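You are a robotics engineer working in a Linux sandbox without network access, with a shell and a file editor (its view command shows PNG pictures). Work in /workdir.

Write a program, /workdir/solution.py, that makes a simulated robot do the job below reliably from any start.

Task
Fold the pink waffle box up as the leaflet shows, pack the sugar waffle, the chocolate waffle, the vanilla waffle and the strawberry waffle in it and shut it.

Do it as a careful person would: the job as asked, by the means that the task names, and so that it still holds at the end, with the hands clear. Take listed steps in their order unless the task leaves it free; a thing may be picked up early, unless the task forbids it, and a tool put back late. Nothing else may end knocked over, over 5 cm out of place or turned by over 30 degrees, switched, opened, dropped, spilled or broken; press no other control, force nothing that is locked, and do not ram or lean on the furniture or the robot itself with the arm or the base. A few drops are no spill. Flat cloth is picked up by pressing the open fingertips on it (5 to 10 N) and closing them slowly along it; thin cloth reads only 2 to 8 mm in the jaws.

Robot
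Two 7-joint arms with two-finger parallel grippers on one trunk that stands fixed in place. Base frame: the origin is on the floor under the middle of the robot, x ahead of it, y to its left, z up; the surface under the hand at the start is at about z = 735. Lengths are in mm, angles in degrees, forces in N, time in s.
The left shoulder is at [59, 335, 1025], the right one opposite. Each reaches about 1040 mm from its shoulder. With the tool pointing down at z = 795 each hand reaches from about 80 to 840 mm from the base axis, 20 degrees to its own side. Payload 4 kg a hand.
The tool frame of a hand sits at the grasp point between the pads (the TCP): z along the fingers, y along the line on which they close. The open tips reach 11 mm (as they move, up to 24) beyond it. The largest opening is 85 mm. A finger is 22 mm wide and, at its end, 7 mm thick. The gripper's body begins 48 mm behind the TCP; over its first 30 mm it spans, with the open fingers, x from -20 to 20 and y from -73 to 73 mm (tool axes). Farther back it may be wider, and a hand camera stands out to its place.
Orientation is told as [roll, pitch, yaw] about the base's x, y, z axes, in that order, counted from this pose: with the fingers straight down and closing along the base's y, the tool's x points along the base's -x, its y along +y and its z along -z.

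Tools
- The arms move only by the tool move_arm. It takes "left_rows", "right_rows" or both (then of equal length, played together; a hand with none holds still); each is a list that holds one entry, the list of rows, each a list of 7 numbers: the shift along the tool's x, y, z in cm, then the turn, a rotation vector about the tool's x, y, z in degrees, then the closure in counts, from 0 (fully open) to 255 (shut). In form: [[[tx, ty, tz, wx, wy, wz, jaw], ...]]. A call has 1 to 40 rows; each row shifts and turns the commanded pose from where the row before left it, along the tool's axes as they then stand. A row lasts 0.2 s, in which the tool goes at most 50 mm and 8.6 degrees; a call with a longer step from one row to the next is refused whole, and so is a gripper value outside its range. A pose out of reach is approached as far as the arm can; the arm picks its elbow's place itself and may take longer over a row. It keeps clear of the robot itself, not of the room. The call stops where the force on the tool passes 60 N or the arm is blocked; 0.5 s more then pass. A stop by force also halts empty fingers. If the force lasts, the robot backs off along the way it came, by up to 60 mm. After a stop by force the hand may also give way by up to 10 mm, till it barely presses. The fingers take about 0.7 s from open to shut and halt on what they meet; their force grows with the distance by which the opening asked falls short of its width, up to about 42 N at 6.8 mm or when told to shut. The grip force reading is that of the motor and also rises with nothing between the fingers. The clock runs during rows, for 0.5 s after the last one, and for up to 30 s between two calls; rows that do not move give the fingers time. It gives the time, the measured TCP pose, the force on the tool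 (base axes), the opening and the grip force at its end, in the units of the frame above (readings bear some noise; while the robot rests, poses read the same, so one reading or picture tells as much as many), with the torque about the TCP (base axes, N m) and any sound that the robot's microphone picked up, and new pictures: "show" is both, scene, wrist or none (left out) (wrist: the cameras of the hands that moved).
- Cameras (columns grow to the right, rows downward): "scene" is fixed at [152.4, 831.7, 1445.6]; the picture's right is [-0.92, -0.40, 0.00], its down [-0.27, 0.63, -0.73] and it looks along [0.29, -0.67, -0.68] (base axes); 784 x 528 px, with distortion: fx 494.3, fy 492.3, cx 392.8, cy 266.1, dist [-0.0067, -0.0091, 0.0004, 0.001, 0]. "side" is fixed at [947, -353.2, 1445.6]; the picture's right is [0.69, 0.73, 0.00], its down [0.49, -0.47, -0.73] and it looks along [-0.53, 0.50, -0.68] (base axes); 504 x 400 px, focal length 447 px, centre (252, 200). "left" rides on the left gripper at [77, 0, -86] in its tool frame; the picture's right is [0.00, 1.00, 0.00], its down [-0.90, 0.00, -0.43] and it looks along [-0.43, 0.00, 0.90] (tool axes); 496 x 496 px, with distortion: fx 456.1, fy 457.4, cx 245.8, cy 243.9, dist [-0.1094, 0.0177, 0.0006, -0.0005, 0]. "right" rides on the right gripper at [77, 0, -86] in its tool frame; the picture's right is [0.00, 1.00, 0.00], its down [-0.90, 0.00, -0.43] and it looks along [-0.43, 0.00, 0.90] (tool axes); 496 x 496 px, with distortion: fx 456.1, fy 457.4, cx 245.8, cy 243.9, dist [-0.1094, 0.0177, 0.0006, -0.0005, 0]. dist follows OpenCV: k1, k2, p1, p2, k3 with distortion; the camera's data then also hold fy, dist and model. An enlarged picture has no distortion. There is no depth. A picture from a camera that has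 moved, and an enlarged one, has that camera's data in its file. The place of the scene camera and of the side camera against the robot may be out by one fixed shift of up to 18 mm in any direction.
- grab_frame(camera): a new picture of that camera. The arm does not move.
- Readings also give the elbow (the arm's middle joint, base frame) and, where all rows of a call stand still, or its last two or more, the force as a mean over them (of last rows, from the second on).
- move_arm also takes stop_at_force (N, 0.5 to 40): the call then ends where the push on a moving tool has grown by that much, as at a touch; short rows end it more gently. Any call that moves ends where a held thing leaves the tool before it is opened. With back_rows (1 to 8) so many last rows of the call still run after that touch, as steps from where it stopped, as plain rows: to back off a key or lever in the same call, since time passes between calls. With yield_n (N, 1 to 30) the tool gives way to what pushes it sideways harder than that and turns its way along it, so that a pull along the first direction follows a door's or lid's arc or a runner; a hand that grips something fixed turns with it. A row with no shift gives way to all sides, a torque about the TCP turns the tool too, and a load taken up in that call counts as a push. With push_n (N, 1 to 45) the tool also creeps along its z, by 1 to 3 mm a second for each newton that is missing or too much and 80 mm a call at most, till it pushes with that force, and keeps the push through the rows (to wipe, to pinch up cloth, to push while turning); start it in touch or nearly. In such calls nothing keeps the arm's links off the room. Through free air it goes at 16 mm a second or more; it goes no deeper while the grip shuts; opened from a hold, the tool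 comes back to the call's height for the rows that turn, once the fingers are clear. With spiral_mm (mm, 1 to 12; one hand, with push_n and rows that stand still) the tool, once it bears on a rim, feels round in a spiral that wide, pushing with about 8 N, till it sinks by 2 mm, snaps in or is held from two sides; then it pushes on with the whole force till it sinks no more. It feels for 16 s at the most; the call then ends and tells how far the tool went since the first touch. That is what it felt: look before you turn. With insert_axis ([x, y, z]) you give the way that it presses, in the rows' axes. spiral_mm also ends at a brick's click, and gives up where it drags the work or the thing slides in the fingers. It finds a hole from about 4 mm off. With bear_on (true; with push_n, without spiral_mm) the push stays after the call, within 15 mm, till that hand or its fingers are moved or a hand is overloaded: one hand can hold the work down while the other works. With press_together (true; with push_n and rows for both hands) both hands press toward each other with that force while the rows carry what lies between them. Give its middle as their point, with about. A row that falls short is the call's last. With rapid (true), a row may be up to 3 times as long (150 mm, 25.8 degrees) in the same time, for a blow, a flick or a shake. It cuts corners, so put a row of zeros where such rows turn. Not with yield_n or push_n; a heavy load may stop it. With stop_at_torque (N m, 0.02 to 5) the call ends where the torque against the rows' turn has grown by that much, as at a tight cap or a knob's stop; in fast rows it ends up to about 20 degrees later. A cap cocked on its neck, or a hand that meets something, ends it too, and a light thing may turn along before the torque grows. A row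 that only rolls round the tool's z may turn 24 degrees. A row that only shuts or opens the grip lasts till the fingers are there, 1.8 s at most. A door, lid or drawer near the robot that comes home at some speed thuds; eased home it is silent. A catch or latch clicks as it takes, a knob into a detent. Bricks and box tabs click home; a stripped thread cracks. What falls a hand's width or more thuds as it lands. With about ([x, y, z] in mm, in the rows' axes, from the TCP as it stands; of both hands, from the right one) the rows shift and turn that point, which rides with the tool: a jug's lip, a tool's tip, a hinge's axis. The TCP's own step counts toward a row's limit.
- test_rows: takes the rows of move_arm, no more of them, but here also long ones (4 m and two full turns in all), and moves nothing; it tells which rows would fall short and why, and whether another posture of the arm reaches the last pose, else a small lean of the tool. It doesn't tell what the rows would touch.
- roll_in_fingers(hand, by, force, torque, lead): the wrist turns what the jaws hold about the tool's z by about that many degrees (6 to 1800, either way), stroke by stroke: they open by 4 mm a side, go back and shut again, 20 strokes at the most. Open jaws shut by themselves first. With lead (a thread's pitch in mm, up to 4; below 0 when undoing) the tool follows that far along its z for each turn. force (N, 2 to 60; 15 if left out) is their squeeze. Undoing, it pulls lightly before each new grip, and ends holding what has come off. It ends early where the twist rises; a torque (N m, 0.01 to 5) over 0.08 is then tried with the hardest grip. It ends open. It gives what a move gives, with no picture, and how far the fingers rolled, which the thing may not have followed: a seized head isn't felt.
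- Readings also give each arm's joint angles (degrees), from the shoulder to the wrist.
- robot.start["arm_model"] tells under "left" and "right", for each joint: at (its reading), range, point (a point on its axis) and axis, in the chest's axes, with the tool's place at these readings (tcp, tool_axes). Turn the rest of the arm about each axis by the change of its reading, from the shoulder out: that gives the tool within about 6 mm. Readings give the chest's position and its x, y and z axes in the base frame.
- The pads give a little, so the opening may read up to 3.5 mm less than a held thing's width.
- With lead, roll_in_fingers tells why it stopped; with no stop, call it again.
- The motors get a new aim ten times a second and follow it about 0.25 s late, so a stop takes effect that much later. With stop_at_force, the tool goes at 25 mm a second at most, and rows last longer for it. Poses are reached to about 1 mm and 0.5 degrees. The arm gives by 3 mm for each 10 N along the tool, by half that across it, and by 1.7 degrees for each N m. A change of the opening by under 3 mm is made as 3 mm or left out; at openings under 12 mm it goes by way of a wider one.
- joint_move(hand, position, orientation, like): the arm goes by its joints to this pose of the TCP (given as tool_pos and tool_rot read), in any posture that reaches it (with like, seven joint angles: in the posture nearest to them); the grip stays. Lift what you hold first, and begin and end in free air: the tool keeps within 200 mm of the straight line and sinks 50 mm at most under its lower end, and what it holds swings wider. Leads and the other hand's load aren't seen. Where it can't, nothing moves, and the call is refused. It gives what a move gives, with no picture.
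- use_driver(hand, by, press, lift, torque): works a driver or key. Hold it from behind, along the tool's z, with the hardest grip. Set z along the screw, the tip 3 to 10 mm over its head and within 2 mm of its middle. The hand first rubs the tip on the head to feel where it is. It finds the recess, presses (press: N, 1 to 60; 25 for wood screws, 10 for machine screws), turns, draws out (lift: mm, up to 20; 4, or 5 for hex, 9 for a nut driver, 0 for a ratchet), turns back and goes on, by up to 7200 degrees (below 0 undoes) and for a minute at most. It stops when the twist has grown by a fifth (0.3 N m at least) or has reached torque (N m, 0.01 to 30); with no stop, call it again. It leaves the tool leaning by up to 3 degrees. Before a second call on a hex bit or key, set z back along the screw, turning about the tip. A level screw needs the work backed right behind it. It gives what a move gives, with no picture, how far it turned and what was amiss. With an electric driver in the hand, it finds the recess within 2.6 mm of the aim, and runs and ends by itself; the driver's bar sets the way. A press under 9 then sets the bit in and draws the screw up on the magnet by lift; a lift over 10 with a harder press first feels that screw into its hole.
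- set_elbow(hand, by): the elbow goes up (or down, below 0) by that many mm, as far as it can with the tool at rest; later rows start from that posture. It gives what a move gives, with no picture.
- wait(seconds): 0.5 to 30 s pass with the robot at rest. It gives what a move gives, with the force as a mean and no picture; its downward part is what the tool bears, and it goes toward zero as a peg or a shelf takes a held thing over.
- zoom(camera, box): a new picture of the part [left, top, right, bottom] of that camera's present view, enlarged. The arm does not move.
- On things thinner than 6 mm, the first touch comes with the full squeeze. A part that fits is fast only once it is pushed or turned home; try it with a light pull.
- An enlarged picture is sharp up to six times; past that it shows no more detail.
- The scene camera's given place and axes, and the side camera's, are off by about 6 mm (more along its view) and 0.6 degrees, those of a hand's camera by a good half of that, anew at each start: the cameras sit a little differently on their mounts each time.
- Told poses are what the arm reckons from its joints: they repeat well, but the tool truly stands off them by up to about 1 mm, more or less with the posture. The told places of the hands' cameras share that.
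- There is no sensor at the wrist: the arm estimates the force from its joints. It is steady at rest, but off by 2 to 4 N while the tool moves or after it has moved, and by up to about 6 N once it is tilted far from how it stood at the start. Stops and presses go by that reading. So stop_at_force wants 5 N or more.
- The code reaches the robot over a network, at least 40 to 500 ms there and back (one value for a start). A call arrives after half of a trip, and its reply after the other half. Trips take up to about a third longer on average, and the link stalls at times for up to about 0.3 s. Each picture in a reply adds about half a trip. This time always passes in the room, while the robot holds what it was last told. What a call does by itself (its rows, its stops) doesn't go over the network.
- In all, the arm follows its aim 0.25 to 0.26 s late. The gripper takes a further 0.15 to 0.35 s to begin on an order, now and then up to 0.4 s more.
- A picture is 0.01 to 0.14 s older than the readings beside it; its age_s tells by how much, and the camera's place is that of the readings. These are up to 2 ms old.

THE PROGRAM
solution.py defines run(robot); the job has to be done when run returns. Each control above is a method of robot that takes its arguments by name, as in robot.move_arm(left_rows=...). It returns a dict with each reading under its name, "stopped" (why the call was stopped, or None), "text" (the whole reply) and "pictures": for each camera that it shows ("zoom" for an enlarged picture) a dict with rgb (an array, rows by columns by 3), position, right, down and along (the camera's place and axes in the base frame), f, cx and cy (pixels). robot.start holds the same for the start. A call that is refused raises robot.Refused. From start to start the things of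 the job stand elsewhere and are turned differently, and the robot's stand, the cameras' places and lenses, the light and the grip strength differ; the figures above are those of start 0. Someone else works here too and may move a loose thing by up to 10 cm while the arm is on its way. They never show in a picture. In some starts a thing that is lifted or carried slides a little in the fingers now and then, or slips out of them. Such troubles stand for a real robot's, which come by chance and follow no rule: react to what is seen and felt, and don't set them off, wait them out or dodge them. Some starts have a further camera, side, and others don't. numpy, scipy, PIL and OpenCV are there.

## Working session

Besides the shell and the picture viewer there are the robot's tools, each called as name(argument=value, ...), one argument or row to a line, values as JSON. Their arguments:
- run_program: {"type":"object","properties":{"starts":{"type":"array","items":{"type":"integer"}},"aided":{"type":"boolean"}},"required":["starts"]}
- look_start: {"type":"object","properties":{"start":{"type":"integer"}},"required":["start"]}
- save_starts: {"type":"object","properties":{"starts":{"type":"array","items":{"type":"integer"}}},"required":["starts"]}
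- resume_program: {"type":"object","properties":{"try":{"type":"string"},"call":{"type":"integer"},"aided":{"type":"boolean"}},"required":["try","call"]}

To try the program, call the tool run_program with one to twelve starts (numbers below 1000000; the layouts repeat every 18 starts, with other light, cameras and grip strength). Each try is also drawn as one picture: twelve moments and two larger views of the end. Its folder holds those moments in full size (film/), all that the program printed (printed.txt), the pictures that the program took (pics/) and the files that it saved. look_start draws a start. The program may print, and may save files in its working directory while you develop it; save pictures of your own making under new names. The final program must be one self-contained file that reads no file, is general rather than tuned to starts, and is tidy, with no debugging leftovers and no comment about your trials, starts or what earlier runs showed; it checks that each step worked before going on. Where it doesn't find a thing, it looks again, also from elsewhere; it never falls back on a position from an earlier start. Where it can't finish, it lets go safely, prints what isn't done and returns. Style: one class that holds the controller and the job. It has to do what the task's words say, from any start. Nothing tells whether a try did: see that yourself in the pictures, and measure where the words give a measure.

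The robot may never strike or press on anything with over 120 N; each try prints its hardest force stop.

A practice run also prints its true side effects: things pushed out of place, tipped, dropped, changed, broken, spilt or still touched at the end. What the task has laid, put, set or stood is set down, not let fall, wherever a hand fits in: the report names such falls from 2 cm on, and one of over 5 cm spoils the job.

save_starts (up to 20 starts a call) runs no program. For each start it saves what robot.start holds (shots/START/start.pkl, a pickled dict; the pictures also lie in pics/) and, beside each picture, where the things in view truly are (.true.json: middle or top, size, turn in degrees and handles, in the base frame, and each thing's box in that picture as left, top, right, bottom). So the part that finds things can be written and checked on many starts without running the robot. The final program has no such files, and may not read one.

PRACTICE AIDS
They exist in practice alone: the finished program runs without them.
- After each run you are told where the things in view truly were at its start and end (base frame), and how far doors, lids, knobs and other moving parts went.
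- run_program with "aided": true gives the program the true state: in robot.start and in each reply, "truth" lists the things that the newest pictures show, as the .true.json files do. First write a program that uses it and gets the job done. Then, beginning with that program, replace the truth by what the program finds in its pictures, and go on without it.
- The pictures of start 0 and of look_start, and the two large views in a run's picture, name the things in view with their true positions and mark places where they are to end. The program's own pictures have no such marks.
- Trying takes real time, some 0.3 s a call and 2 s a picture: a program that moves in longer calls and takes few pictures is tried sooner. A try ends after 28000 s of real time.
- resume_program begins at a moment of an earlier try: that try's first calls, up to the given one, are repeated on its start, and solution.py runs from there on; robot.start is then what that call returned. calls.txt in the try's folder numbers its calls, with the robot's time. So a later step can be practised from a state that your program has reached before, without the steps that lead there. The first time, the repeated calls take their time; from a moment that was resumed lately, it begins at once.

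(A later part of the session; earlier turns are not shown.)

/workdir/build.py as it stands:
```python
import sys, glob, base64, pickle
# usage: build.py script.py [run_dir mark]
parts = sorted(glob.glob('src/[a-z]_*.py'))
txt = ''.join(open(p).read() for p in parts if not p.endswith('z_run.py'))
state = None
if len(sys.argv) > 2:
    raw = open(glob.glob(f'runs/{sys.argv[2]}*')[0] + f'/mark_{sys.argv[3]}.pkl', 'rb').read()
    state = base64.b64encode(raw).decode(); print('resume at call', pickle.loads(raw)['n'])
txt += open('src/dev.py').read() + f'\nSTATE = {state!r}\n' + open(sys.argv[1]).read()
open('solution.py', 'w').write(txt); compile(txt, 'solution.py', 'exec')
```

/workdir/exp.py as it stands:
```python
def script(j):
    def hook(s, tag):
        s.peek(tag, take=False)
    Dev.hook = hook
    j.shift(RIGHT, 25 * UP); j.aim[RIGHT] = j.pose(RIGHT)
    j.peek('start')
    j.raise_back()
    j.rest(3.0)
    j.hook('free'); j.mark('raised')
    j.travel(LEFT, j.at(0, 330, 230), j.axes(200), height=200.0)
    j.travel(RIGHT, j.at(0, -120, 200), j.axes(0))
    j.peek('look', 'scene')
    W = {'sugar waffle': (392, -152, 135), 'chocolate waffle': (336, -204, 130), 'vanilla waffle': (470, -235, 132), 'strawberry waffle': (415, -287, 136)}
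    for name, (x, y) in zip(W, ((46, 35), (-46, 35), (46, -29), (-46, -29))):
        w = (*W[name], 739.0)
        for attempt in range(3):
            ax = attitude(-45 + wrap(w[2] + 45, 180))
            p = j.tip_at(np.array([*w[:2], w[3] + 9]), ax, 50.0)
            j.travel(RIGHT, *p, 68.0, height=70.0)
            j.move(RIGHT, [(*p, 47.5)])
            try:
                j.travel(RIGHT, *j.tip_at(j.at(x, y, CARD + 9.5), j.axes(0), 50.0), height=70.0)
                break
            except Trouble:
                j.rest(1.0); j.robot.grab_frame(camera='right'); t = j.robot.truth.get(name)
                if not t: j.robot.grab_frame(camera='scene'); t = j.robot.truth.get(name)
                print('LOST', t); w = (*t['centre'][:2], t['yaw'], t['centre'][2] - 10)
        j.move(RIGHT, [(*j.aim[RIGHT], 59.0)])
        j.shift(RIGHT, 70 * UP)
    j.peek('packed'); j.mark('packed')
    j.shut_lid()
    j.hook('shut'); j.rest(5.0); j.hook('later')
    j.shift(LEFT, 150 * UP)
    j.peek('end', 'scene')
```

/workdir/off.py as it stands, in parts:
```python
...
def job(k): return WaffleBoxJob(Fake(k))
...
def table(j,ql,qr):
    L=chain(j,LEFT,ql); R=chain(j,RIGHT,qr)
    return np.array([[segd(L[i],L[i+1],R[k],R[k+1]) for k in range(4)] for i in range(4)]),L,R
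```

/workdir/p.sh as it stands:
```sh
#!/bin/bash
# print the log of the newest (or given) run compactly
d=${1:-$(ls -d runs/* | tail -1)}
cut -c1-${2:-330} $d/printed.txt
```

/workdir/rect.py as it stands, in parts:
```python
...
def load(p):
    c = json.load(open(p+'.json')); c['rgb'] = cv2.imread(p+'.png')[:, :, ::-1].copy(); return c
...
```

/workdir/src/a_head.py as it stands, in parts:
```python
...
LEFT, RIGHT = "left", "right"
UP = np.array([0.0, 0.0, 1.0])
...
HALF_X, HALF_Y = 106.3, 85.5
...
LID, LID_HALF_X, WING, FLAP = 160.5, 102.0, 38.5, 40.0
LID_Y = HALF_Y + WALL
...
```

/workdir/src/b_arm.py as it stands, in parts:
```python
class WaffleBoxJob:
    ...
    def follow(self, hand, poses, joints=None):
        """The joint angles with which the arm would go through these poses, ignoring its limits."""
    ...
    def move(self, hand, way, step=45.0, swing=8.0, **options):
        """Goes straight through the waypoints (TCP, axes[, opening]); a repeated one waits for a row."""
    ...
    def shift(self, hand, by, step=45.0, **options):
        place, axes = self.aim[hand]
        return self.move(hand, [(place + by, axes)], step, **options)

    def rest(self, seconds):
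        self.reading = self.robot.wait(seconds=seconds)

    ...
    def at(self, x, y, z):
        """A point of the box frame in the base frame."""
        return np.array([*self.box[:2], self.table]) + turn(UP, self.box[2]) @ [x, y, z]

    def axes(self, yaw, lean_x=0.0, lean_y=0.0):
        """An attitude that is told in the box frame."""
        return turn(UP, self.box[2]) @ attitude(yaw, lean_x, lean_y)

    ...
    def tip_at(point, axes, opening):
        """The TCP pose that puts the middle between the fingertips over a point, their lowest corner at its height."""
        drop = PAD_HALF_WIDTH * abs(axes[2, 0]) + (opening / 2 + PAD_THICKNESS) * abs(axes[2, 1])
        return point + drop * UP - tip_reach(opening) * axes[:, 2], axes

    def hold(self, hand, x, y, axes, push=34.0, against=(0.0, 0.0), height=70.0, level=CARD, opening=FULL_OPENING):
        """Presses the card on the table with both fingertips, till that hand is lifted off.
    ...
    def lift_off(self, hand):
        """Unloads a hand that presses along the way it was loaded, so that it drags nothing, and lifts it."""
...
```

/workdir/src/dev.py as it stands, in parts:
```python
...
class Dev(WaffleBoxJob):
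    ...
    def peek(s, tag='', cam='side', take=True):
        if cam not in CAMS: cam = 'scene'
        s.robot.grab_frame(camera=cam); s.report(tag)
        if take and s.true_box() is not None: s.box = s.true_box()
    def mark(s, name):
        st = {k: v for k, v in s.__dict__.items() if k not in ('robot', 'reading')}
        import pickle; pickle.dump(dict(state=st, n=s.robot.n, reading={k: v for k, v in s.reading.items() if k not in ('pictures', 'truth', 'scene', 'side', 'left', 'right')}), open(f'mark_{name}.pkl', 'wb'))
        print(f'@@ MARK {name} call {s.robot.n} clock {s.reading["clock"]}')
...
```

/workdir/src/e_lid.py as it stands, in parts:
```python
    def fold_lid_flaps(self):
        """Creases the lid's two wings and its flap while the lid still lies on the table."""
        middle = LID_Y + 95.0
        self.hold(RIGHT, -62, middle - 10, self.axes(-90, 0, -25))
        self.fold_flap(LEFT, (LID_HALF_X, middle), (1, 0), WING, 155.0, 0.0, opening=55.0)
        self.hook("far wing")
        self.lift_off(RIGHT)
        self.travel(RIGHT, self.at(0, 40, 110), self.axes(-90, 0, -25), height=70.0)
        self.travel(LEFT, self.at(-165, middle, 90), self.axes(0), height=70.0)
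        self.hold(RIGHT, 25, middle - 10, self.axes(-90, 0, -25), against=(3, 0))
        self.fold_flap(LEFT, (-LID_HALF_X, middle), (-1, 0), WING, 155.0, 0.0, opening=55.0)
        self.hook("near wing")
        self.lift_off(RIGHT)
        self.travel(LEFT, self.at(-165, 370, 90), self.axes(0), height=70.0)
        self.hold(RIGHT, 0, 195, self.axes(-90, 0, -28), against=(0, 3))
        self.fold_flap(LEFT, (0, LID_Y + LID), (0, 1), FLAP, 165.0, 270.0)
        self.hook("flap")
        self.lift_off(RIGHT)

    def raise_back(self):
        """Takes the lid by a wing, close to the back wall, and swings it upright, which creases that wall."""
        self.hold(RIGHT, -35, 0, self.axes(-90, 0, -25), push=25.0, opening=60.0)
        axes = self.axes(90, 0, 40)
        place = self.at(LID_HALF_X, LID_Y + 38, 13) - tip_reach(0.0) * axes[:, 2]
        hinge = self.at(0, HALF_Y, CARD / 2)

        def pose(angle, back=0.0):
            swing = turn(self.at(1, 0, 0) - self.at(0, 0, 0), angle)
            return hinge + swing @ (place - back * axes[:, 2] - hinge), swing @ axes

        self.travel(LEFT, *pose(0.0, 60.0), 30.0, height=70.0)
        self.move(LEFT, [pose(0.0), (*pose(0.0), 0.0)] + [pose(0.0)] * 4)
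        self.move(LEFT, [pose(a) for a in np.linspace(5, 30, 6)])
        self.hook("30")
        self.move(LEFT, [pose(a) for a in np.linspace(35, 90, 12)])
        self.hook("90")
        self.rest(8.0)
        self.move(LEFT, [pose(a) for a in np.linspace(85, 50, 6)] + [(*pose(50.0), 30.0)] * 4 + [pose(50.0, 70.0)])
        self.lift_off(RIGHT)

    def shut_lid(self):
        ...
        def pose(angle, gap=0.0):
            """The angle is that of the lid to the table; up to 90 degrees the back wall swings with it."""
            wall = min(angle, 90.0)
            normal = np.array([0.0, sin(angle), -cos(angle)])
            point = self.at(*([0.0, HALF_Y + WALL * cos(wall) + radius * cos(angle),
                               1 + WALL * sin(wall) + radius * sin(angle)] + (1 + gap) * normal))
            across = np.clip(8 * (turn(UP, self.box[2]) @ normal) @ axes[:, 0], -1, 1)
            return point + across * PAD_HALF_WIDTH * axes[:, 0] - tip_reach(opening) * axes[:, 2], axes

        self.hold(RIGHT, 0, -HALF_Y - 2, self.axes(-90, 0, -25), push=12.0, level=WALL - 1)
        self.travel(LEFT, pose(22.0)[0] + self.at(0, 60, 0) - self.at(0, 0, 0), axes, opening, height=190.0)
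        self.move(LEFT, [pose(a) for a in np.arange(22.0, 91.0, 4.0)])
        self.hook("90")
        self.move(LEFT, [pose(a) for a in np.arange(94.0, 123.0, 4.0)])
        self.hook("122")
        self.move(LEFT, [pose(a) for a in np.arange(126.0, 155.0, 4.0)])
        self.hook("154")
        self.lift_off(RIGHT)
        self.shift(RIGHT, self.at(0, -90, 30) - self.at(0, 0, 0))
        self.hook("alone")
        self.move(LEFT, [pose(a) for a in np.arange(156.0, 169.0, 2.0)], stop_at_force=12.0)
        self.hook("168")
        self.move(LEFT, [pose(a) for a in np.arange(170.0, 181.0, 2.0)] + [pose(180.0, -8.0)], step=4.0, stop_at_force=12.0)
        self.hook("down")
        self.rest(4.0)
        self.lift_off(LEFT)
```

```bash
cd /workdir && ./p.sh "" 215 | head -52; grep -n -i "heard" runs/025_start1/texts.txt | head
```

```text
#139 295s r tip [ -6.6 183.6  27.7] lag [1.5 3.5 5.3] att [-90.3   0.6 -27.6] F [-0.3  2.5 -1.2] w85.2 g0.0 q [ 28  63 -35  74  19  31  34] 
== start #140 box [476.1  35.1   1. ] est-true [ 3.2 15.5 -1.2] tilt 0 iw=94.9 lbe=86.7 llw=92.0 ls=88.9 lf=97.7 rbe=89.0 rlw=90.1 rs=89.8
#141 298s r tip [-35.2   0.5   9.4] lag [ 0.2 -0.5  0.4] att [-90.1   0.1 -25.1] F [ 0.9  1.4 -0.4] w60.4 g0.1 q [  7  53 -37 106  22  16  43] 
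#142 300s r tip [-33.4   0.2   7.1] lag [-1.6 -0.4  3.1] att [-89.9   0.3 -25.3] F [-3.3 -2.9 25.2] w62.4 g8.5 q [  7  53 -37 106  22  16  43] 
#143 301s r tip [-34.4   0.5   7.5] lag [-3.5 -3.5  2.7] att [-90.   -0.3 -25.6] F [-1.   1.2 23.4] w61.9 g7.2 q [  7  53 -36 106  22  15  43] 
#144 307s l tip [102.7 210.3  58.7] lag [-0.6  0.8  0.8] att [89.6 -0.1 39.9] F [2.6 0.5 2.1] w30.0 g0.1 q [-36  58 -39  88  -9  48 107] 
#145 310s l tip [102.4 171.5  11.2] lag [-0.3  0.5  1.7] att [89.7 -0.  39.8] F [0.1 0.7 2.2] w2.4 g27.7 q [-32  63 -38  90  -8  40 106] 
#146 312s l tip [102.5 155.1  52.3] lag [-0.5 -0.5  2.2] att [90.  -0.   9.4] F [ 1.2  1.8 -2.2] w2.4 g27.0 q [ -1  45 -16  88   3  46  76] 
== 30 #147 box [476.4  35.4   0.9] est-true [-0.3 -0.3  0.1] tilt 0 bw=28.8 fw=89.4 iw=94.9 lbe=86.7 ls=88.9 lid=1.7 rbe=89.0 rlw=89.9 rs=89.8 wt=84.2
#148 316s l tip [104.6  73.5  88.2] lag [-2.7 -0.  -0.9] att [ 90.4   0.1 -49.6] F [-2.4  1.2 -7.6] w2.4 g27.2 q [ 42  75  -1  32  37 108  47] 
     + {'the right wrist leant on something, up to 18 N': ''}
== 90 #149 box [477.4  33.6   0.3] est-true [-1.3  1.5  0.7] tilt 0 bw=88.1 fw=89.4 lbe=89.4 ls=88.9 lid=1.4 lf=97.7 rbe=89.5 rlw=88.7 rs=89.8 wt=84.2
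     + {'the right wrist leant on something, up to 17 N': ''}
#151 328s l tip [102.4 119.  144.1] lag [-0.3  0.7  0.5] att [ 90.2  -0.4 -10.2] F [-1.5 -0.3 -1.2] w30.0 g0.0 q [ 14  44 -20  72  24  72  51] 
     + {'the left forearm leant on something, up to 16 N': ''}
#152 328s r tip [-35.3   0.9   8.3] lag [ 0.3 -0.8 41.3] att [-90.   -0.1 -25. ] F [ 1.   1.4 -0.3] w59.5 g0.0 q [  7  53 -36 106  22  16  42] stopped in row 3 (right hand): the held thing left the tool; the comma
#153 330s r tip [-35.    0.8  33. ] lag [-0.3  0.1  0.3] att [-90.   -0.2 -25. ] F [-0.6  1.9 -1.4] w59.5 g0.1 q [  6  50 -38 106  21  19  42] 
== free #155 box [477.2  33.6   0.3] est-true [-1.1  1.5  0.7] tilt 0 bw=35.6 fw=89.4 iw=94.9 lbe=86.9 ls=88.9 rbe=89.1 rlw=89.8 rs=89.8 wt=84.2
@@ MARK raised call 155 clock 333.0
#156 338s l tip [ -0.  329.2 206.6] lag [0.2 0.9 0.4] att [-159.9   -0.3   -0.2] F [ 0.1 -0.2 -1. ] w30.0 g0.2 q [ -2  18   3 100  -1  61 -15] 
#157 341s r tip [   0.4 -119.6  181.3] lag [-0.5 -0.4  0.3] att [0.2 0.2 0.2] F [-0.4  1.3  0. ] w59.5 g0.2 q [ -4  44 -62  87  40  74 118] 
== look #158 box [477.1  33.6   0.3] est-true [-1.   1.5  0.7] tilt 0 fw=89.4 iw=94.9 llw=91.9 ls=88.9 lf=97.7 rlw=89.8 rs=89.8 wt=84.2
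#159 344s r tip [ -86.9 -184.5   17.1] lag [ 0.7 -0.7  0.2] att [-45.2   0.3  -0. ] F [-0.8 -0.4  0. ] w68.8 g0.1 q [  1  44 -39 118  49  35  61] 
#160 345s r tip [ -86.8 -184.6   13.8] lag [ 0.6 -0.6 -0.9] att [-45.2   0.1  -0. ] F [-0.2  0.   1.1] w49.2 g3.8 q [  1  44 -39 118  48  35  61] 
#161 348s r tip [45.7 35.7 11.6] lag [ 0.2 -0.7 -0.2] att [-0.   0.3 -0. ] F [0.  0.6 1.5] w49.2 g4.5 q [ 20  67 -50  66  50  68 111] 
#162 349s r tip [45.7 35.5 13.4] lag [ 0.2 -0.5 -0.1] att [-0.   0.2 -0. ] F [0.  0.  0.4] w58.8 g0.0 q [ 20  67 -50  66  50  68 111] 
#163 351s r tip [46.  35.6 82.9] lag [-0.1 -0.6  0.4] att [-0.   0.2 -0. ] F [-0.7  0.8 -1.2] w58.8 g0.0 q [ 20  62 -52  63  46  74 113] 
#164 354s r tip [-141.9 -236.4   18.5] lag [-0.5 -0.4 -1.4] att [-50.3   0.1  -0.2] F [-0.7  1.6 -0.2] w68.0 g0.0 q [ -1  37 -34 132  53  25  52] 
#165 356s r tip [-143.6 -236.4   13.7] lag [ 1.2 -0.4 -0.7] att [-50.3   0.1  -0.2] F [-0.4  1.4 -0.2] w49.6 g3.9 q [  0  37 -34 132  53  24  52] 
#166 359s r tip [-47.   35.8  11.3] lag [ 0.9 -0.7  0.2] att [ 0.2  0.1 -0.1] F [0.3 1.6 1.3] w49.6 g4.9 q [ 21  61 -50  84  51  60  97] 
#167 360s r tip [-47.   35.7  13.1] lag [ 0.9 -0.6  0.3] att [ 0.1  0.1 -0.1] F [0.5 1.2 0.3] w59.2 g0.0 q [ 21  61 -50  84  51  60  97] 
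#168 361s r tip [-46.5  35.6  83.8] lag [ 0.4 -0.5 -0.4] att [ 0.1  0.1 -0.2] F [ 1.1  0.4 -1.4] w59.2 g0.1 q [ 20  56 -54  81  46  67 100] 
#169 364s r tip [  -9.6 -267.8   16.3] lag [ 1.  -0.8  0.9] att [-48.3   0.2  -0.1] F [ 0.   1.4 -0.2] w68.4 g0.1 q [-14  48 -41 110  47  41  76] 
#170 365s r tip [  -9.2 -267.8   12.9] lag [ 0.6 -0.7 -0.1] att [-48.3   0.1  -0.1] F [0.2 1.5 0.7] w48.8 g3.8 q [-14  48 -41 110  47  41  76] 
#171 368s r tip [ 45.9 -27.5  14.9] lag [ 0.1 -1.3 -3.6] att [ 0.1  0.  -0.4] F [-1.4 -0.8 11. ] w48.8 g4.5 q [ 12  64 -51  77  51  63 111] 
#172 369s r tip [ 45.6 -27.9  15.3] lag [ 0.3 -1.  -1.6] att [ 0.1  0.3 -0.3] F [-0.8 -2.8 12.7] w60.4 g0.9 q [ 12  64 -51  77  51  63 111] 
#173 370s r tip [ 45.3 -28.8  83.2] lag [ 0.7 -0.2  0.3] att [0.1 0.1 0.1] F [ 0.2 -0.4 -0.4] w59.5 g0.0 q [ 11  59 -55  74  48  71 113] 
#174 373s r tip [ -65.1 -319.4   17.4] lag [ 1.2 -0.8 -0.1] att [-44.4   0.1  -0.1] F [ 1.   0.3 -0.1] w68.8 g0.1 q [-22  43 -41 122  52  34  78] 
#175 374s r tip [ -65.1 -319.4   13.9] lag [ 1.2 -0.8 -1. ] att [-44.3   0.1  -0.1] F [ 0.9 -0.1  1. ] w49.2 g4.2 q [-22  43 -41 122  52  34  78] 
#176 377s r tip [-45.8 -26.7  15.1] lag [-0.2 -2.1 -3.7] att [-0.  -0.  -0.6] F [-1.7  1.2  3.4] w49.2 g4.9 q [ 13  58 -51  94  53  55  97] 
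#177 378s r tip [-46.  -28.1  14.7] lag [-0.1 -0.7 -1.3] att [-0.1  0.2 -0.4] F [1.5 0.5 4.3] w59.2 g0.1 q [ 13  58 -51  94  53  55  97] 
#178 379s r tip [-46.8 -28.7  83.2] lag [ 0.7 -0.2  0.2] att [-0.   0.3 -0.2] F [ 0.3  0.6 -1.7] w59.2 g0.1 q [ 11  52 -56  91  47  62 101] 
== packed #179 box [477.2  33.6   0.3] est-true [-0.1  0.   0. ] tilt 0 bw=35.3 fw=89.4 iw=94.9 lbe=86.9 ls=88.9 lf=97.7 rbe=89.1 rs=89.8 wt=84.2
@@ MARK packed call 179 clock 379.3
#180 383s r tip [ -0.5 -87.7  54.4] lag [0.4 0.3 0.7] att [-90.1   0.1 -25.2] F [0.2 2.5 0. ] w85.2 g0.0 q [-11  51 -46 106  24  26  50] 
#181 384s r tip [  0.1 -86.9  50.1] lag [-0.1 -0.5  5.1] att [-90.    0.  -25.4] F [-0.8  0.  12. ] w85.6 g1.1 q [-10  51 -46 106  24  25  50] 
#182 385s r tip [ -0.  -87.8  49.8] lag [-0.7 -1.4  5.4] att [-90.    0.  -25.4] F [-0.4  1.4 10.8] w85.6 g0.9 q [-11  52 -46 106  24  25  50] 
#183 390s l tip [  0.6 329.   67. ] lag [-0.5  0.8 -0.7] att [-90.1  -0.3  19.5] F [0.3 0.1 0.2] w60.0 g0.0 q [-12  37  10 107 -34  49 -44] 
#184 394s l tip [  0.4  95.5 182.9] lag [-0.3  1.5  1.3] att [-90.   -0.4  19.5] F [-0.8  0.8  0.9] w60.0 g0.5 q [ 19  24   9 102 -29  54 -84] 
== 90 #185 box [477.4  33.6   0.3] est-true [-0.2 -0.   0. ] tilt 0 bw=86.3 fw=89.5 iw=94.9 llw=91.9 ls=89.0 lid=6.0 lf=97.7 rlw=89.8 rs=89.8 wt=84.2
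#186 396s l tip [  0.9  22.1 162.5] lag [-0.8  1.4  1.1] att [-90.   -0.3  19.5] F [0.  0.  0.6] w60.0 g0.3 q [ 27  28   8 100 -29  49 -92] 
== 122 #187 box [477.4  33.6   0.3] est-true [-0.2 -0.   0. ] tilt 0 bw=90.5 fw=89.5 iw=94.9 llw=91.9 ls=89.0 lid=32.5 lf=97.7 rbe=90.0 rlw=89.8 rs=89.8 wt=84.2
```

View /workdir/runs/025_start1/film.png

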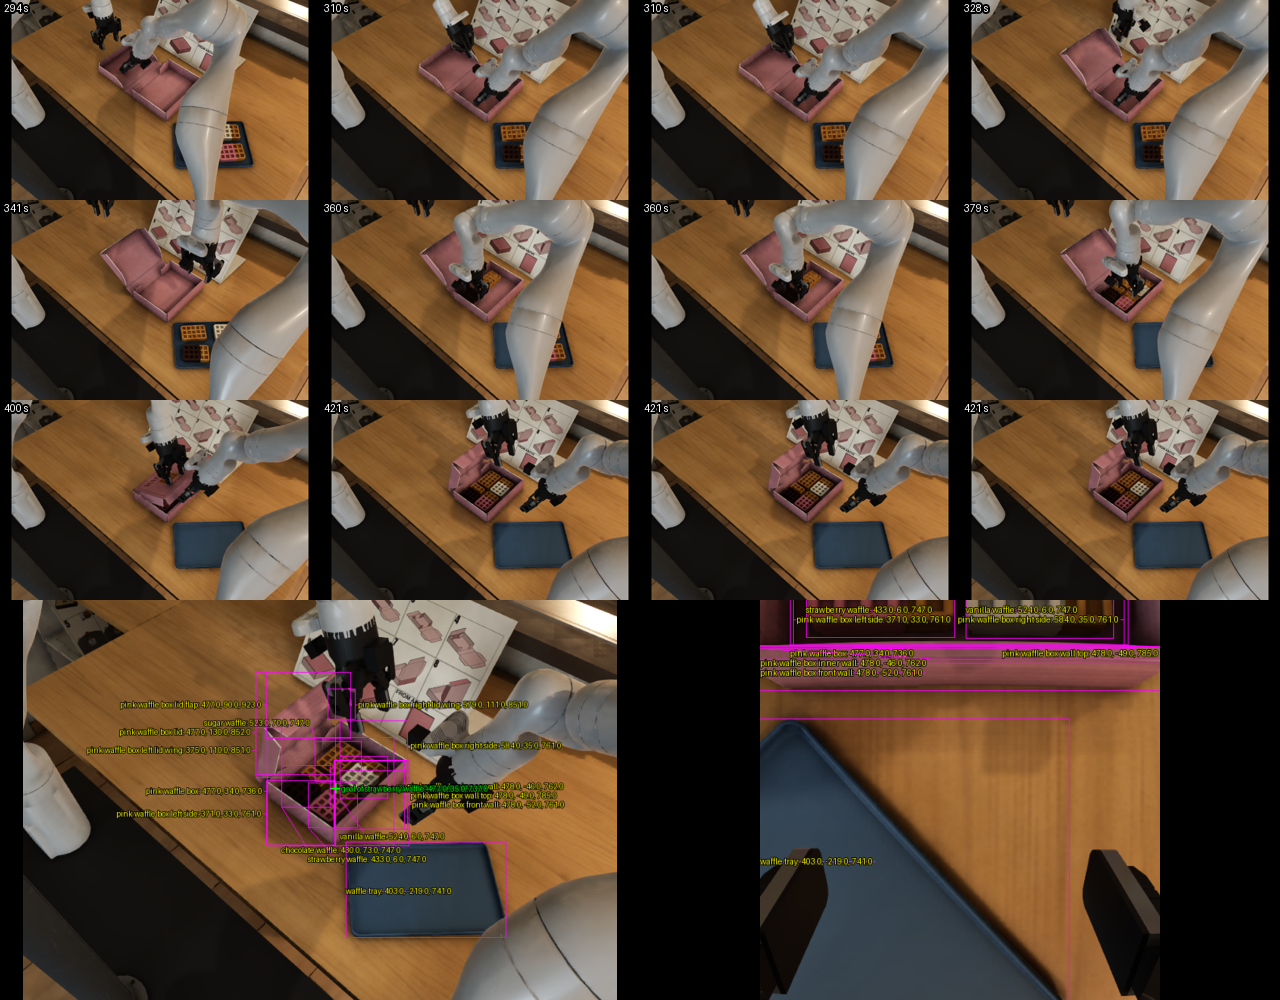

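```bash
cd /workdir && cat off.py; cat handview.py | head -40; python3 - <<'E'
import pickle
s=pickle.load(open('shots/1/start.pkl','rb'))
print(s['arm_model']['left'])
E
```

```text
import pickle, glob, numpy as np
txt=''.join(open(p).read() for p in sorted(glob.glob('/workdir/src/[a-z]_*.py')) if 'z_run' not in p)
exec(txt)
np.set_printoptions(precision=1, suppress=True, linewidth=220)
class Fake:
    def __init__(s,k): s.start=pickle.load(open(f'/workdir/shots/{k}/start.pkl','rb'))
def job(k): return WaffleBoxJob(Fake(k))
def chain(j,h,q):
    tcp,ax,pts,d=j.kinematics(h,np.array(q,float)); return np.array([pts[1],pts[3],pts[5],tcp-100*ax[:,2],tcp])
def segd(a,b,c,d):
    t=np.linspace(0,1,41)[:,None]; P=a+t*(b-a); Q=c+t*(d-c); return np.linalg.norm(P[:,None]-Q[None],axis=2).min()
def table(j,ql,qr):
    L=chain(j,LEFT,ql); R=chain(j,RIGHT,qr)
    return np.array([[segd(L[i],L[i+1],R[k],R[k+1]) for k in range(4)] for i in range(4)]),L,R
from rect import *
from lib import rpy
import glob, sys, ast
d=sorted(glob.glob('runs/*'))[-1]
poses=[l[5:] for l in open(d+'/printed.txt') if l.startswith('POSE')]
fs=sorted(glob.glob(d+'/pics/*zoom.png'))
ims=[]
for l,f in zip(poses,fs):
    p,r=ast.literal_eval(l.replace('] [','],['))
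    R=rpy(*r); c=load(f[:-4]); v=np.array(c['along'])
    ax=0 if abs(R[:,1]@v)>.7 else 1
    s=2.6; U,Z=np.meshgrid(np.arange(-130,130,1/s),np.arange(-210,40,1/s))
    P=np.array(p)+U[...,None]*R[:,ax]+Z[...,None]*R[:,2]
    uv=project(c,P).astype(np.float32)
    im=cv2.remap(c['rgb'],uv[...,0],uv[...,1],cv2.INTER_LINEAR)
    im=(255*(im/255.)**.5).astype(np.uint8)
    im=grid(im,(-210,40),(-130,130),s); cv2.putText(im,'xy'[ax]+f' dist {np.linalg.norm(np.array(p)-c["position"]):.0f}',(30,640),0,.7,(255,0,0),2); ims.append(im)
while len(ims)<6: ims.append(ims[0]*0)
cv2.imwrite('view/a.png',np.vstack([np.hstack(ims[:3]),np.hstack(ims[3:6])])[:,:,::-1])
{'at': [6.68, 34.85, -30.82, 76.65, 17.8, 73.31, 141.94], 'range': [[-175.0, 175.0], [-126.0, 126.0], [-175.0, 175.0], [2.0, 145.0], [-175.0, 175.0], [-117.0, 117.0], [-175.0, 175.0]], 'point': [[60.0, 330.0, -128.4], [60.6, 335.3, 0.0], [180.8, 327.7, 172.6], [296.9, 308.6, 347.2], [450.7, 180.4, 289.0], [530.5, 117.7, 258.5], [530.3, 117.7, 91.0]], 'axis': [[0.0, 0.0, -1.0], [0.1164, 0.9932, 0.0], [0.5676, -0.0665, 0.8206], [0.5176, 0.804, -0.2928], [0.7541, -0.5903, -0.288], [0.6164, 0.7874, -0.0001], [-0.0007, 0.0004, -1.0]], 'slides': [False, False, False, False, False, False, False], 'tcp': [530.2, 117.7, -51.0], 'tool_axes': [[-1.0, -0.0001, 0.0007], [-0.0001, 1.0, 0.0004], [-0.0007, 0.0004, -1.0]]}
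```

```bash
cd /workdir && cat > /tmp/t1.py <<'E'
import sys; sys.path.insert(0,'/workdir')
from off import *
j=job(1); j.box=np.array([477,34,0.5])
ql=np.array([42,75,-1,32,37,108,47.]); qr=np.array([7,53,-36,106,22,15,43.])
T,L,R=table(j,ql,qr); print(T); print(L); print(R)
def ik(h,q,pose): return j.follow(h,[pose]*8,q)[-1]
for side in (1,-1):
  for lean in (-50,-40,-30):
    ax=j.axes(90,0,lean); p=j.at(side*102,73,78)-23.7*ax[:,2]
    q1=ik(LEFT,ql,(p,ax))
    for x,y,l,lx in ((-35,0,-25,0),(-50,5,-40,0),(-50,-87,-25,0),(0,-87,-25,0),(-50,10,-45,0)):
        ax2=j.axes(-90,lx,l); q2=ik(RIGHT,qr,j.tip_at(j.at(x*side,y,2 if y>-50 else 50),ax2,60))
        T,L,R=table(j,q1,q2); print(side,lean,(x,y,l),T.min().round(),np.unravel_index(T.argmin(),T.shape),q1.round(),q2.round())
E
python3 /tmp/t1.py
```

```text
[[380.1 208.9 208.9 306.7]
 [324.4  78.3  78.3 241.2]
 [340.4 139.5 137.1 150.7]
 [519.1 223.  145.3 149.8]]
[[  63.5  334.2 1024.8]
 [ 365.7   62.4 1133.8]
 [ 582.8 -145.7 1041.9]
 [ 581.5   14.2  906.6]
 [ 581.    90.6  842. ]]
[[  60.8 -335.1 1024.8]
 [ 392.3 -295.4 1281. ]
 [ 444.9 -104.7 1036.6]
 [ 445.7  -14.1  847.8]
 [ 446.1   29.1  757.6]]
1 -50 (-35, 0, -25) 71.0 (np.int64(1), np.int64(1)) [ 42.  76.  -1.  32.  37. 107.  46.] [  7.  53. -36. 106.  22.  16.  42.]
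1 -50 (-50, 5, -40) 137.0 (np.int64(1), np.int64(2)) [ 42.  76.  -1.  32.  37. 107.  46.] [ -7.  62. -46. 114.  25.   2.  51.]
1 -50 (-50, -87, -25) 122.0 (np.int64(1), np.int64(2)) [ 42.  76.  -1.  32.  37. 107.  46.] [-10.  46. -45. 115.  21.  20.  49.]
1 -50 (0, -87, -25) 85.0 (np.int64(1), np.int64(2)) [ 42.  76.  -1.  32.  37. 107.  46.] [-11.  50. -46. 106.  22.  27.  51.]
1 -50 (-50, 10, -45) 153.0 (np.int64(1), np.int64(2)) [ 42.  76.  -1.  32.  37. 107.  46.] [-11.  67. -49. 115.  26.  -1.  55.]
1 -40 (-35, 0, -25) 114.0 (np.int64(1), np.int64(1)) [38. 67. -5. 45. 33. 97. 43.] [  7.  53. -36. 106.  22.  16.  42.]
1 -40 (-50, 5, -40) 178.0 (np.int64(1), np.int64(1)) [38. 67. -5. 45. 33. 97. 43.] [ -7.  62. -46. 114.  25.   2.  51.]
1 -40 (-50, -87, -25) 159.0 (np.int64(1), np.int64(2)) [38. 67. -5. 45. 33. 97. 43.] [-10.  46. -45. 115.  21.  20.  49.]
1 -40 (0, -87, -25) 122.0 (np.int64(1), np.int64(2)) [38. 67. -5. 45. 33. 97. 43.] [-11.  50. -46. 106.  22.  27.  51.]
1 -40 (-50, 10, -45) 179.0 (np.int64(3), np.int64(3)) [38. 67. -5. 45. 33. 97. 43.] [-11.  67. -49. 115.  26.  -1.  55.]
1 -30 (-35, 0, -25) 153.0 (np.int64(1), np.int64(1)) [33. 61. -9. 55. 30. 86. 43.] [  7.  53. -36. 106.  22.  16.  42.]
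1 -30 (-50, 5, -40) 182.0 (np.int64(3), np.int64(3)) [33. 61. -9. 55. 30. 86. 43.] [ -7.  62. -46. 114.  25.   2.  51.]
1 -30 (-50, -87, -25) 197.0 (np.int64(1), np.int64(2)) [33. 61. -9. 55. 30. 86. 43.] [-10.  46. -45. 115.  21.  20.  49.]
1 -30 (0, -87, -25) 162.0 (np.int64(1), np.int64(2)) [33. 61. -9. 55. 30. 86. 43.] [-11.  50. -46. 106.  22.  27.  51.]
1 -30 (-50, 10, -45) 181.0 (np.int64(3), np.int64(3)) [33. 61. -9. 55. 30. 86. 43.] [-11.  67. -49. 115.  26.  -1.  55.]
-1 -50 (-35, 0, -25) 129.0 (np.int64(1), np.int64(1)) [52. 58. -9. 78. 30. 92. 18.] [  3.  58. -39.  93.  23.  26.  47.]
-1 -50 (-50, 5, -40) 151.0 (np.int64(1), np.int64(1)) [52. 58. -9. 78. 30. 92. 18.] [-11.  69. -52.  95.  24.  20.  58.]
-1 -50 (-50, -87, -25) 153.0 (np.int64(1), np.int64(2)) [52. 58. -9. 78. 30. 92. 18.] [-11.  54. -47.  96.  23.  34.  54.]
-1 -50 (0, -87, -25) 103.0 (np.int64(1), np.int64(2)) [52. 58. -9. 78. 30. 92. 18.] [-11.  50. -46. 106.  22.  27.  51.]
-1 -50 (-50, 10, -45) 161.0 (np.int64(1), np.int64(1)) [52. 58. -9. 78. 30. 92. 18.] [-14.  73. -56.  96.  25.  18.  61.]
-1 -40 (-35, 0, -25) 124.0 (np.int64(1), np.int64(1)) [ 47.  51. -13.  86.  30.  82.  17.] [  3.  58. -39.  93.  23.  26.  47.]
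-1 -40 (-50, 5, -40) 177.0 (np.int64(1), np.int64(1)) [ 47.  51. -13.  86.  30.  82.  17.] [-11.  69. -52.  95.  24.  20.  58.]
-1 -40 (-50, -87, -25) 167.0 (np.int64(1), np.int64(2)) [ 47.  51. -13.  86.  30.  82.  17.] [-11.  54. -47.  96.  23.  34.  54.]
-1 -40 (0, -87, -25) 123.0 (np.int64(1), np.int64(2)) [ 47.  51. -13.  86.  30.  82.  17.] [-11.  50. -46. 106.  22.  27.  51.]
-1 -40 (-50, 10, -45) 179.0 (np.int64(3), np.int64(3)) [ 47.  51. -13.  86.  30.  82.  17.] [-14.  73. -56.  96.  25.  18.  61.]
-1 -30 (-35, 0, -25) 147.0 (np.int64(1), np.int64(1)) [ 40.  45. -17.  93.  30.  73.  18.] [  3.  58. -39.  93.  23.  26.  47.]
-1 -30 (-50, 5, -40) 182.0 (np.int64(3), np.int64(3)) [ 40.  45. -17.  93.  30.  73.  18.] [-11.  69. -52.  95.  24.  20.  58.]
-1 -30 (-50, -87, -25) 197.0 (np.int64(1), np.int64(2)) [ 40.  45. -17.  93.  30.  73.  18.] [-11.  54. -47.  96.  23.  34.  54.]
-1 -30 (0, -87, -25) 162.0 (np.int64(1), np.int64(2)) [ 40.  45. -17.  93.  30.  73.  18.] [-11.  50. -46. 106.  22.  27.  51.]
-1 -30 (-50, 10, -45) 181.0 (np.int64(3), np.int64(3)) [ 40.  45. -17.  93.  30.  73.  18.] [-14.  73. -56.  96.  25.  18.  61.]
```

```bash
cd /workdir && python3 - <<'E'
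s=open('src/e_lid.py').read()
s=s.replace("FLAP, 165.0, 270.0)","FLAP, 112.0, 270.0)")
s=s.replace("self.hold(RIGHT, -35, 0, self.axes(-90, 0, -25), push=25.0, opening=60.0)\n        axes = self.axes(90, 0, 40)\n        place = self.at(LID_HALF_X, LID_Y + 38, 13)","self.hold(RIGHT, -45, 5, self.axes(-90, 0, -35), push=22.0, opening=30.0)\n        axes = self.axes(90, 0, 50)\n        place = self.at(LID_HALF_X, LID_Y + 27, 14)")
s=s.replace("self.hold(RIGHT, 0, -HALF_Y - 2, self.axes(-90, 0, -25)","self.hold(RIGHT, 0, -HALF_Y + 1.5, self.axes(-90, 0, -25)")
a=s.index('        self.hook("154")')
s=s[:a]+'''        self.hook("154")
        self.move(LEFT, [pose(a) for a in np.arange(156.0, 163.0, 2.0)], stop_at_force=12.0)
        self.hook("162")
        self.move(LEFT, [pose(a) for a in np.arange(164.0, 173.0, 2.0)], stop_at_force=12.0)
        self.hook("172")
        self.lift_off(RIGHT)
        self.shift(RIGHT, self.at(0, -90, 30) - self.at(0, 0, 0))
        self.hook("alone")
        self.move(LEFT, [pose(a) for a in np.arange(174.0, 181.0, 2.0)] + [pose(180.0, -8.0)], step=4.0, stop_at_force=12.0)
        self.hook("down")
        self.rest(4.0)
        self.lift_off(LEFT)
'''
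open('src/e_lid.py','w').write(s)
s=open('exp.py').read()
s=s.replace("""    j.shift(RIGHT, 25 * UP); j.aim[RIGHT] = j.pose(RIGHT)
    j.peek('start')
""","""    j.fold_lid_flaps()
    j.peek('flaps'); j.mark('flaps')
""").replace("((46, 35), (-46, 35), (46, -29), (-46, -29))","((46, 37), (-46, 37), (46, -25), (-46, -25))").replace("w[3] + 9]","w[3] + 10]").replace("CARD + 9.5","CARD + 10.5").replace("59.0)])","58.0)])")
s=s.replace("    j.shift(LEFT, 150 * UP)\n","    j.shift(LEFT, 30 * UP); j.hook('30 up'); j.rest(20.0); j.hook('20 s')\n    j.shift(LEFT, 150 * UP)\n")
open('exp.py','w').write(s)
E
python3 build.py exp.py 023 dragged
```

```text
resume at call 95
```

resume_program(
  try="023_start1",
  call=95,
  aided=true,
)

```text
start 1: the program ran to its end; ended at 457 s after 118 calls; force stops 1, the hardest at 60 N; side effects: waffle vanilla was dropped, not set down; vanilla waffle was let fall 5 cm into its place; picture: runs/026_start1/film.png
truly, at the start (base frame, mm): pink waffle box middle [380.0, 149.0, 736.0], turned -6.0 degrees; sugar waffle middle [392.0, -152.0, 749.0], turned 135.0 degrees; pink waffle box inside top [380.0, 150.0, 737.0], turned -6.0 degrees; chocolate waffle middle [336.0, -204.0, 749.0], turned 130.0 degrees; vanilla waffle middle [470.0, -235.0, 749.0], turned 132.0 degrees; strawberry waffle middle [415.0, -287.0, 749.0], turned 136.0 degrees; pink waffle box right side middle [510.0, 136.0, 736.0], turned to 0.0 degrees (shut 90.0, open 0.0); waffle box leaflet middle [738.0, 118.0, 868.0], turned -92.0 degrees; pink waffle box right front ear middle [498.0, 24.0, 736.0], turned to -0.0 degrees (shut 90.0, open 0.0); pink waffle box right back ear middle [521.0, 244.0, 736.0], turned to 0.0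 degrees (shut 90.0, open 0.0); pink waffle box front wall middle [368.0, 39.0, 736.0], turned to -0.0 degrees (shut 90.0, open 0.0); pink waffle box wall top middle [366.0, 13.0, 736.0], turned to -0.0 degrees (shut 90.0, open 0.0); pink waffle box back wall middle [391.0, 258.0, 736.0], turned to -0.0 degrees (shut 90.0, open 0.0); pink waffle box inner wall middle [363.0, -14.0, 736.0], turned to -0.0 degrees (shut 90.0, open 0.0); pink waffle box right lid wing middle [523.0, 354.0, 736.0], turned to 0.0 degrees (shut 90.0, open 0.0); waffle tray middle [403.0, -219.0, 741.0], turned 43.0 degrees
truly, at the end (base frame, mm): pink waffle box middle [483.0, 51.0, 736.0], turned 1.0 degrees; sugar waffle middle [528.0, 86.0, 747.0], turned -180.0 degrees; pink waffle box inside top [483.0, 53.0, 737.0], turned 1.0 degrees; chocolate waffle middle [437.0, 89.0, 747.0], turned -180.0 degrees; vanilla waffle middle [527.0, 30.0, 747.0], turned -179.0 degrees; strawberry waffle middle [436.0, 25.0, 747.0], turned -179.0 degrees; pink waffle box wall top middle [484.0, -32.0, 785.0], turned to 84.4 degrees (shut 90.0, open 0.0); pink waffle box front wall middle [484.0, -35.0, 761.0], turned to 89.4 degrees (shut 90.0, open 0.0); pink waffle box inner wall middle [484.0, -28.0, 762.0], turned to 94.7 degrees (shut 90.0, open 0.0); pink waffle box lid flap middle [482.0, 134.0, 952.0], turned to -4.5 degrees (shut 90.0, open 0.0); waffle tray middle [403.0, -219.0, 741.0], turned 43.0 degrees; pink waffle box left side middle [377.0, 50.0, 761.0], turned to 89.3 degrees (shut 90.0, open 0.0); pink waffle box lid middle [482.0, 153.0, 853.0], turned to 52.0 degrees (shut 90.0, open 0.0); pink waffle box right side middle [590.0, 52.0, 761.0], turned to 90.0 degrees (shut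 90.0, open 0.0); pink waffle box right lid wing middle [585.0, 134.0, 852.0], turned to 90.0 degrees (shut 90.0, open 0.0); pink waffle box left lid wing middle [381.0, 132.0, 852.0], turned to 91.6 degrees (shut 90.0, open 0.0)
truly, parts that move: pink waffle box right side turns from 90 (shut) to 0 (open) degrees: 0 at the start, 0 to 90 on the way, 90 at the end; pink waffle box right front ear turns from 90 (shut) to 0 (open) degrees: -0 at the start, -0 to -0 on the way, -0 at the end; pink waffle box right back ear turns from 90 (shut) to 0 (open) degrees: 0 at the start, 0 to 90 on the way, 89.1 at the end; pink waffle box front wall turns from 90 (shut) to 0 (open) degrees: -0 at the start, -0 to 90.5 on the way, 89.4 at the end; pink waffle box wall top turns from 90 (shut) to 0 (open) degrees: -0 at the start, -0 to 84.4 on the way, 84.4 at the end; pink waffle box back wall turns from 90 (shut) to 0 (open) degrees: -0 at the start, -0.2 to 90.5 on the way, 85.5 at the end; pink waffle box inner wall turns from 90 (shut) to 0 (open) degrees: -0 at the start, -0 to 101.7 on the way, 94.7 at the end; pink waffle box right lid wing turns from 90 (shut) to 0 (open) degrees: 0 at the start, 0 to 152.4 on the way, 90 at the end
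0. ] tilt 0 bw=89.5 fw=90.5 iw=94.8 llw=91.8 ls=89.3 lid=77.8 lf=-31.0 rbe=89.6 rlw=90.0 rs=90.0 wt=84.3
#198 417s r tip [ -1.  -90.1  61.3] lag [ 0.8  5.9 25.9] att [-90.5   0.8 -23.6] F [  2.3  -2.  -24.3] w85.2 g0.0 q [ -8  51 -46 102  25  30  46] 
     + {'stops so far': '1, the hardest at 60 N'}
#199 418s r tip [   0.8 -175.6  102.2] lag [ -1.6  -4.4 -10.8] att [-89.9  -0.3 -24.6] F [-0.8  2.9 -0.4] w85.2 g0.2 q [-24  47 -54 106  23  35  56] 
     + {'stops so far': '1, the hardest at 60 N'}
== alone #200 box [483.2  51.2   0.6] est-true [-0.   0.4 -0.4] tilt 0 bw=90.5 fw=89.4 iw=94.7 llw=91.8 ls=89.3 lid=76.5 lf=-4.4 rlw=90.0 rs=90.0 wt=84.4
#201 422s l tip [  0.9 -62.4  56.9] lag [ -0.9  -1.  -10.6] att [-89.9   0.1  20.2] F [1.7 0.5 3.7] w60.0 g0.1 q [ 37  42  14  99 -45  40 -82] touch
     + {'stops so far': '1, the hardest at 60 N'}
== down #202 box [483.2  51.2   0.6] est-true [-0.   0.4 -0.4] tilt 0 bw=90.2 fw=89.4 iw=94.7 llw=91.8 ls=89.3 lid=89.0 lf=-12.6 rlw=90.0 rs=90.0 wt=84.4
     + {'stops so far': '1, the hardest at 60 N'}
#204 428s l tip [  0.3 -63.3  81.5] lag [0.7 1.  0.4] att [-89.9  -0.2  19.9] F [ 1.5 -0.3  0.8] w60.0 g0.1 q [ 38  39  16  98 -43  42 -86] 
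     + {'stops so far': '1, the hardest at 60 N'}
== shut #205 box [483.2  51.2   0.6] est-true [-0.   0.4 -0.4] tilt 0 bw=87.4 fw=89.4 iw=94.7 llw=91.8 ls=89.3 lid=82.1 lf=-6.9 rlw=90.0 rs=90.0 wt=84.4
     + {'stops so far': '1, the hardest at 60 N'}
== later #207 box [483.2  51.2   0.6] est-true [-0.   0.4 -0.4] tilt 0 bw=87.2 fw=89.4 iw=94.7 llw=91.8 ls=89.3 lid=82.1 lf=-6.9 rlw=90.0 rs=90.0 wt=84.4
#208 434s l tip [  0.1 -62.9 111.5] lag [ 0.2 -0.4  0. ] att [-89.8  -0.2  19.9] F [0.4 0.9 0.8] w60.0 g0.1 q [ 40  36  17  97 -40  46 -89] 
     + {'stops so far': '1, the hardest at 60 N'}
== 30 up #209 box [483.2  51.2   0.6] est-true [-0.   0.4 -0.4] tilt 0 bw=85.5 fw=89.4 iw=94.7 llw=91.7 ls=89.3 lid=73.5 lf=-4.8 rlw=90.0 rs=90.0 wt=84.4
     + {'stops so far': '1, the hardest at 60 N'}
== 20 s #211 box [483.2  51.2   0.6] est-true [-0.   0.4 -0.4] tilt 0 bw=85.5 fw=89.4 iw=94.7 llw=91.7 ls=89.3 lid=73.5 lf=-4.6 rlw=90.0 rs=90.0 wt=84.4
#212 457s l tip [  1.6 -62.8 262.2] lag [-1.3 -0.5 -0.7] att [-89.9  -0.3  19.9] F [ 0.3 -0.4  1.2] w60.0 g0.0 q [  43   26   22   83  -30   67 -103] 
     + {'stops so far': '1, the hardest at 60 N'}
== end #213 box [483.3  51.1   0.6] est-true [-0.1  0.5 -0.3] tilt 0 fw=89.4 iw=94.7 llw=91.6 ls=89.3 lid=52.0 lf=-4.5 rlw=90.0 rs=90.0 wt=84.4
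```

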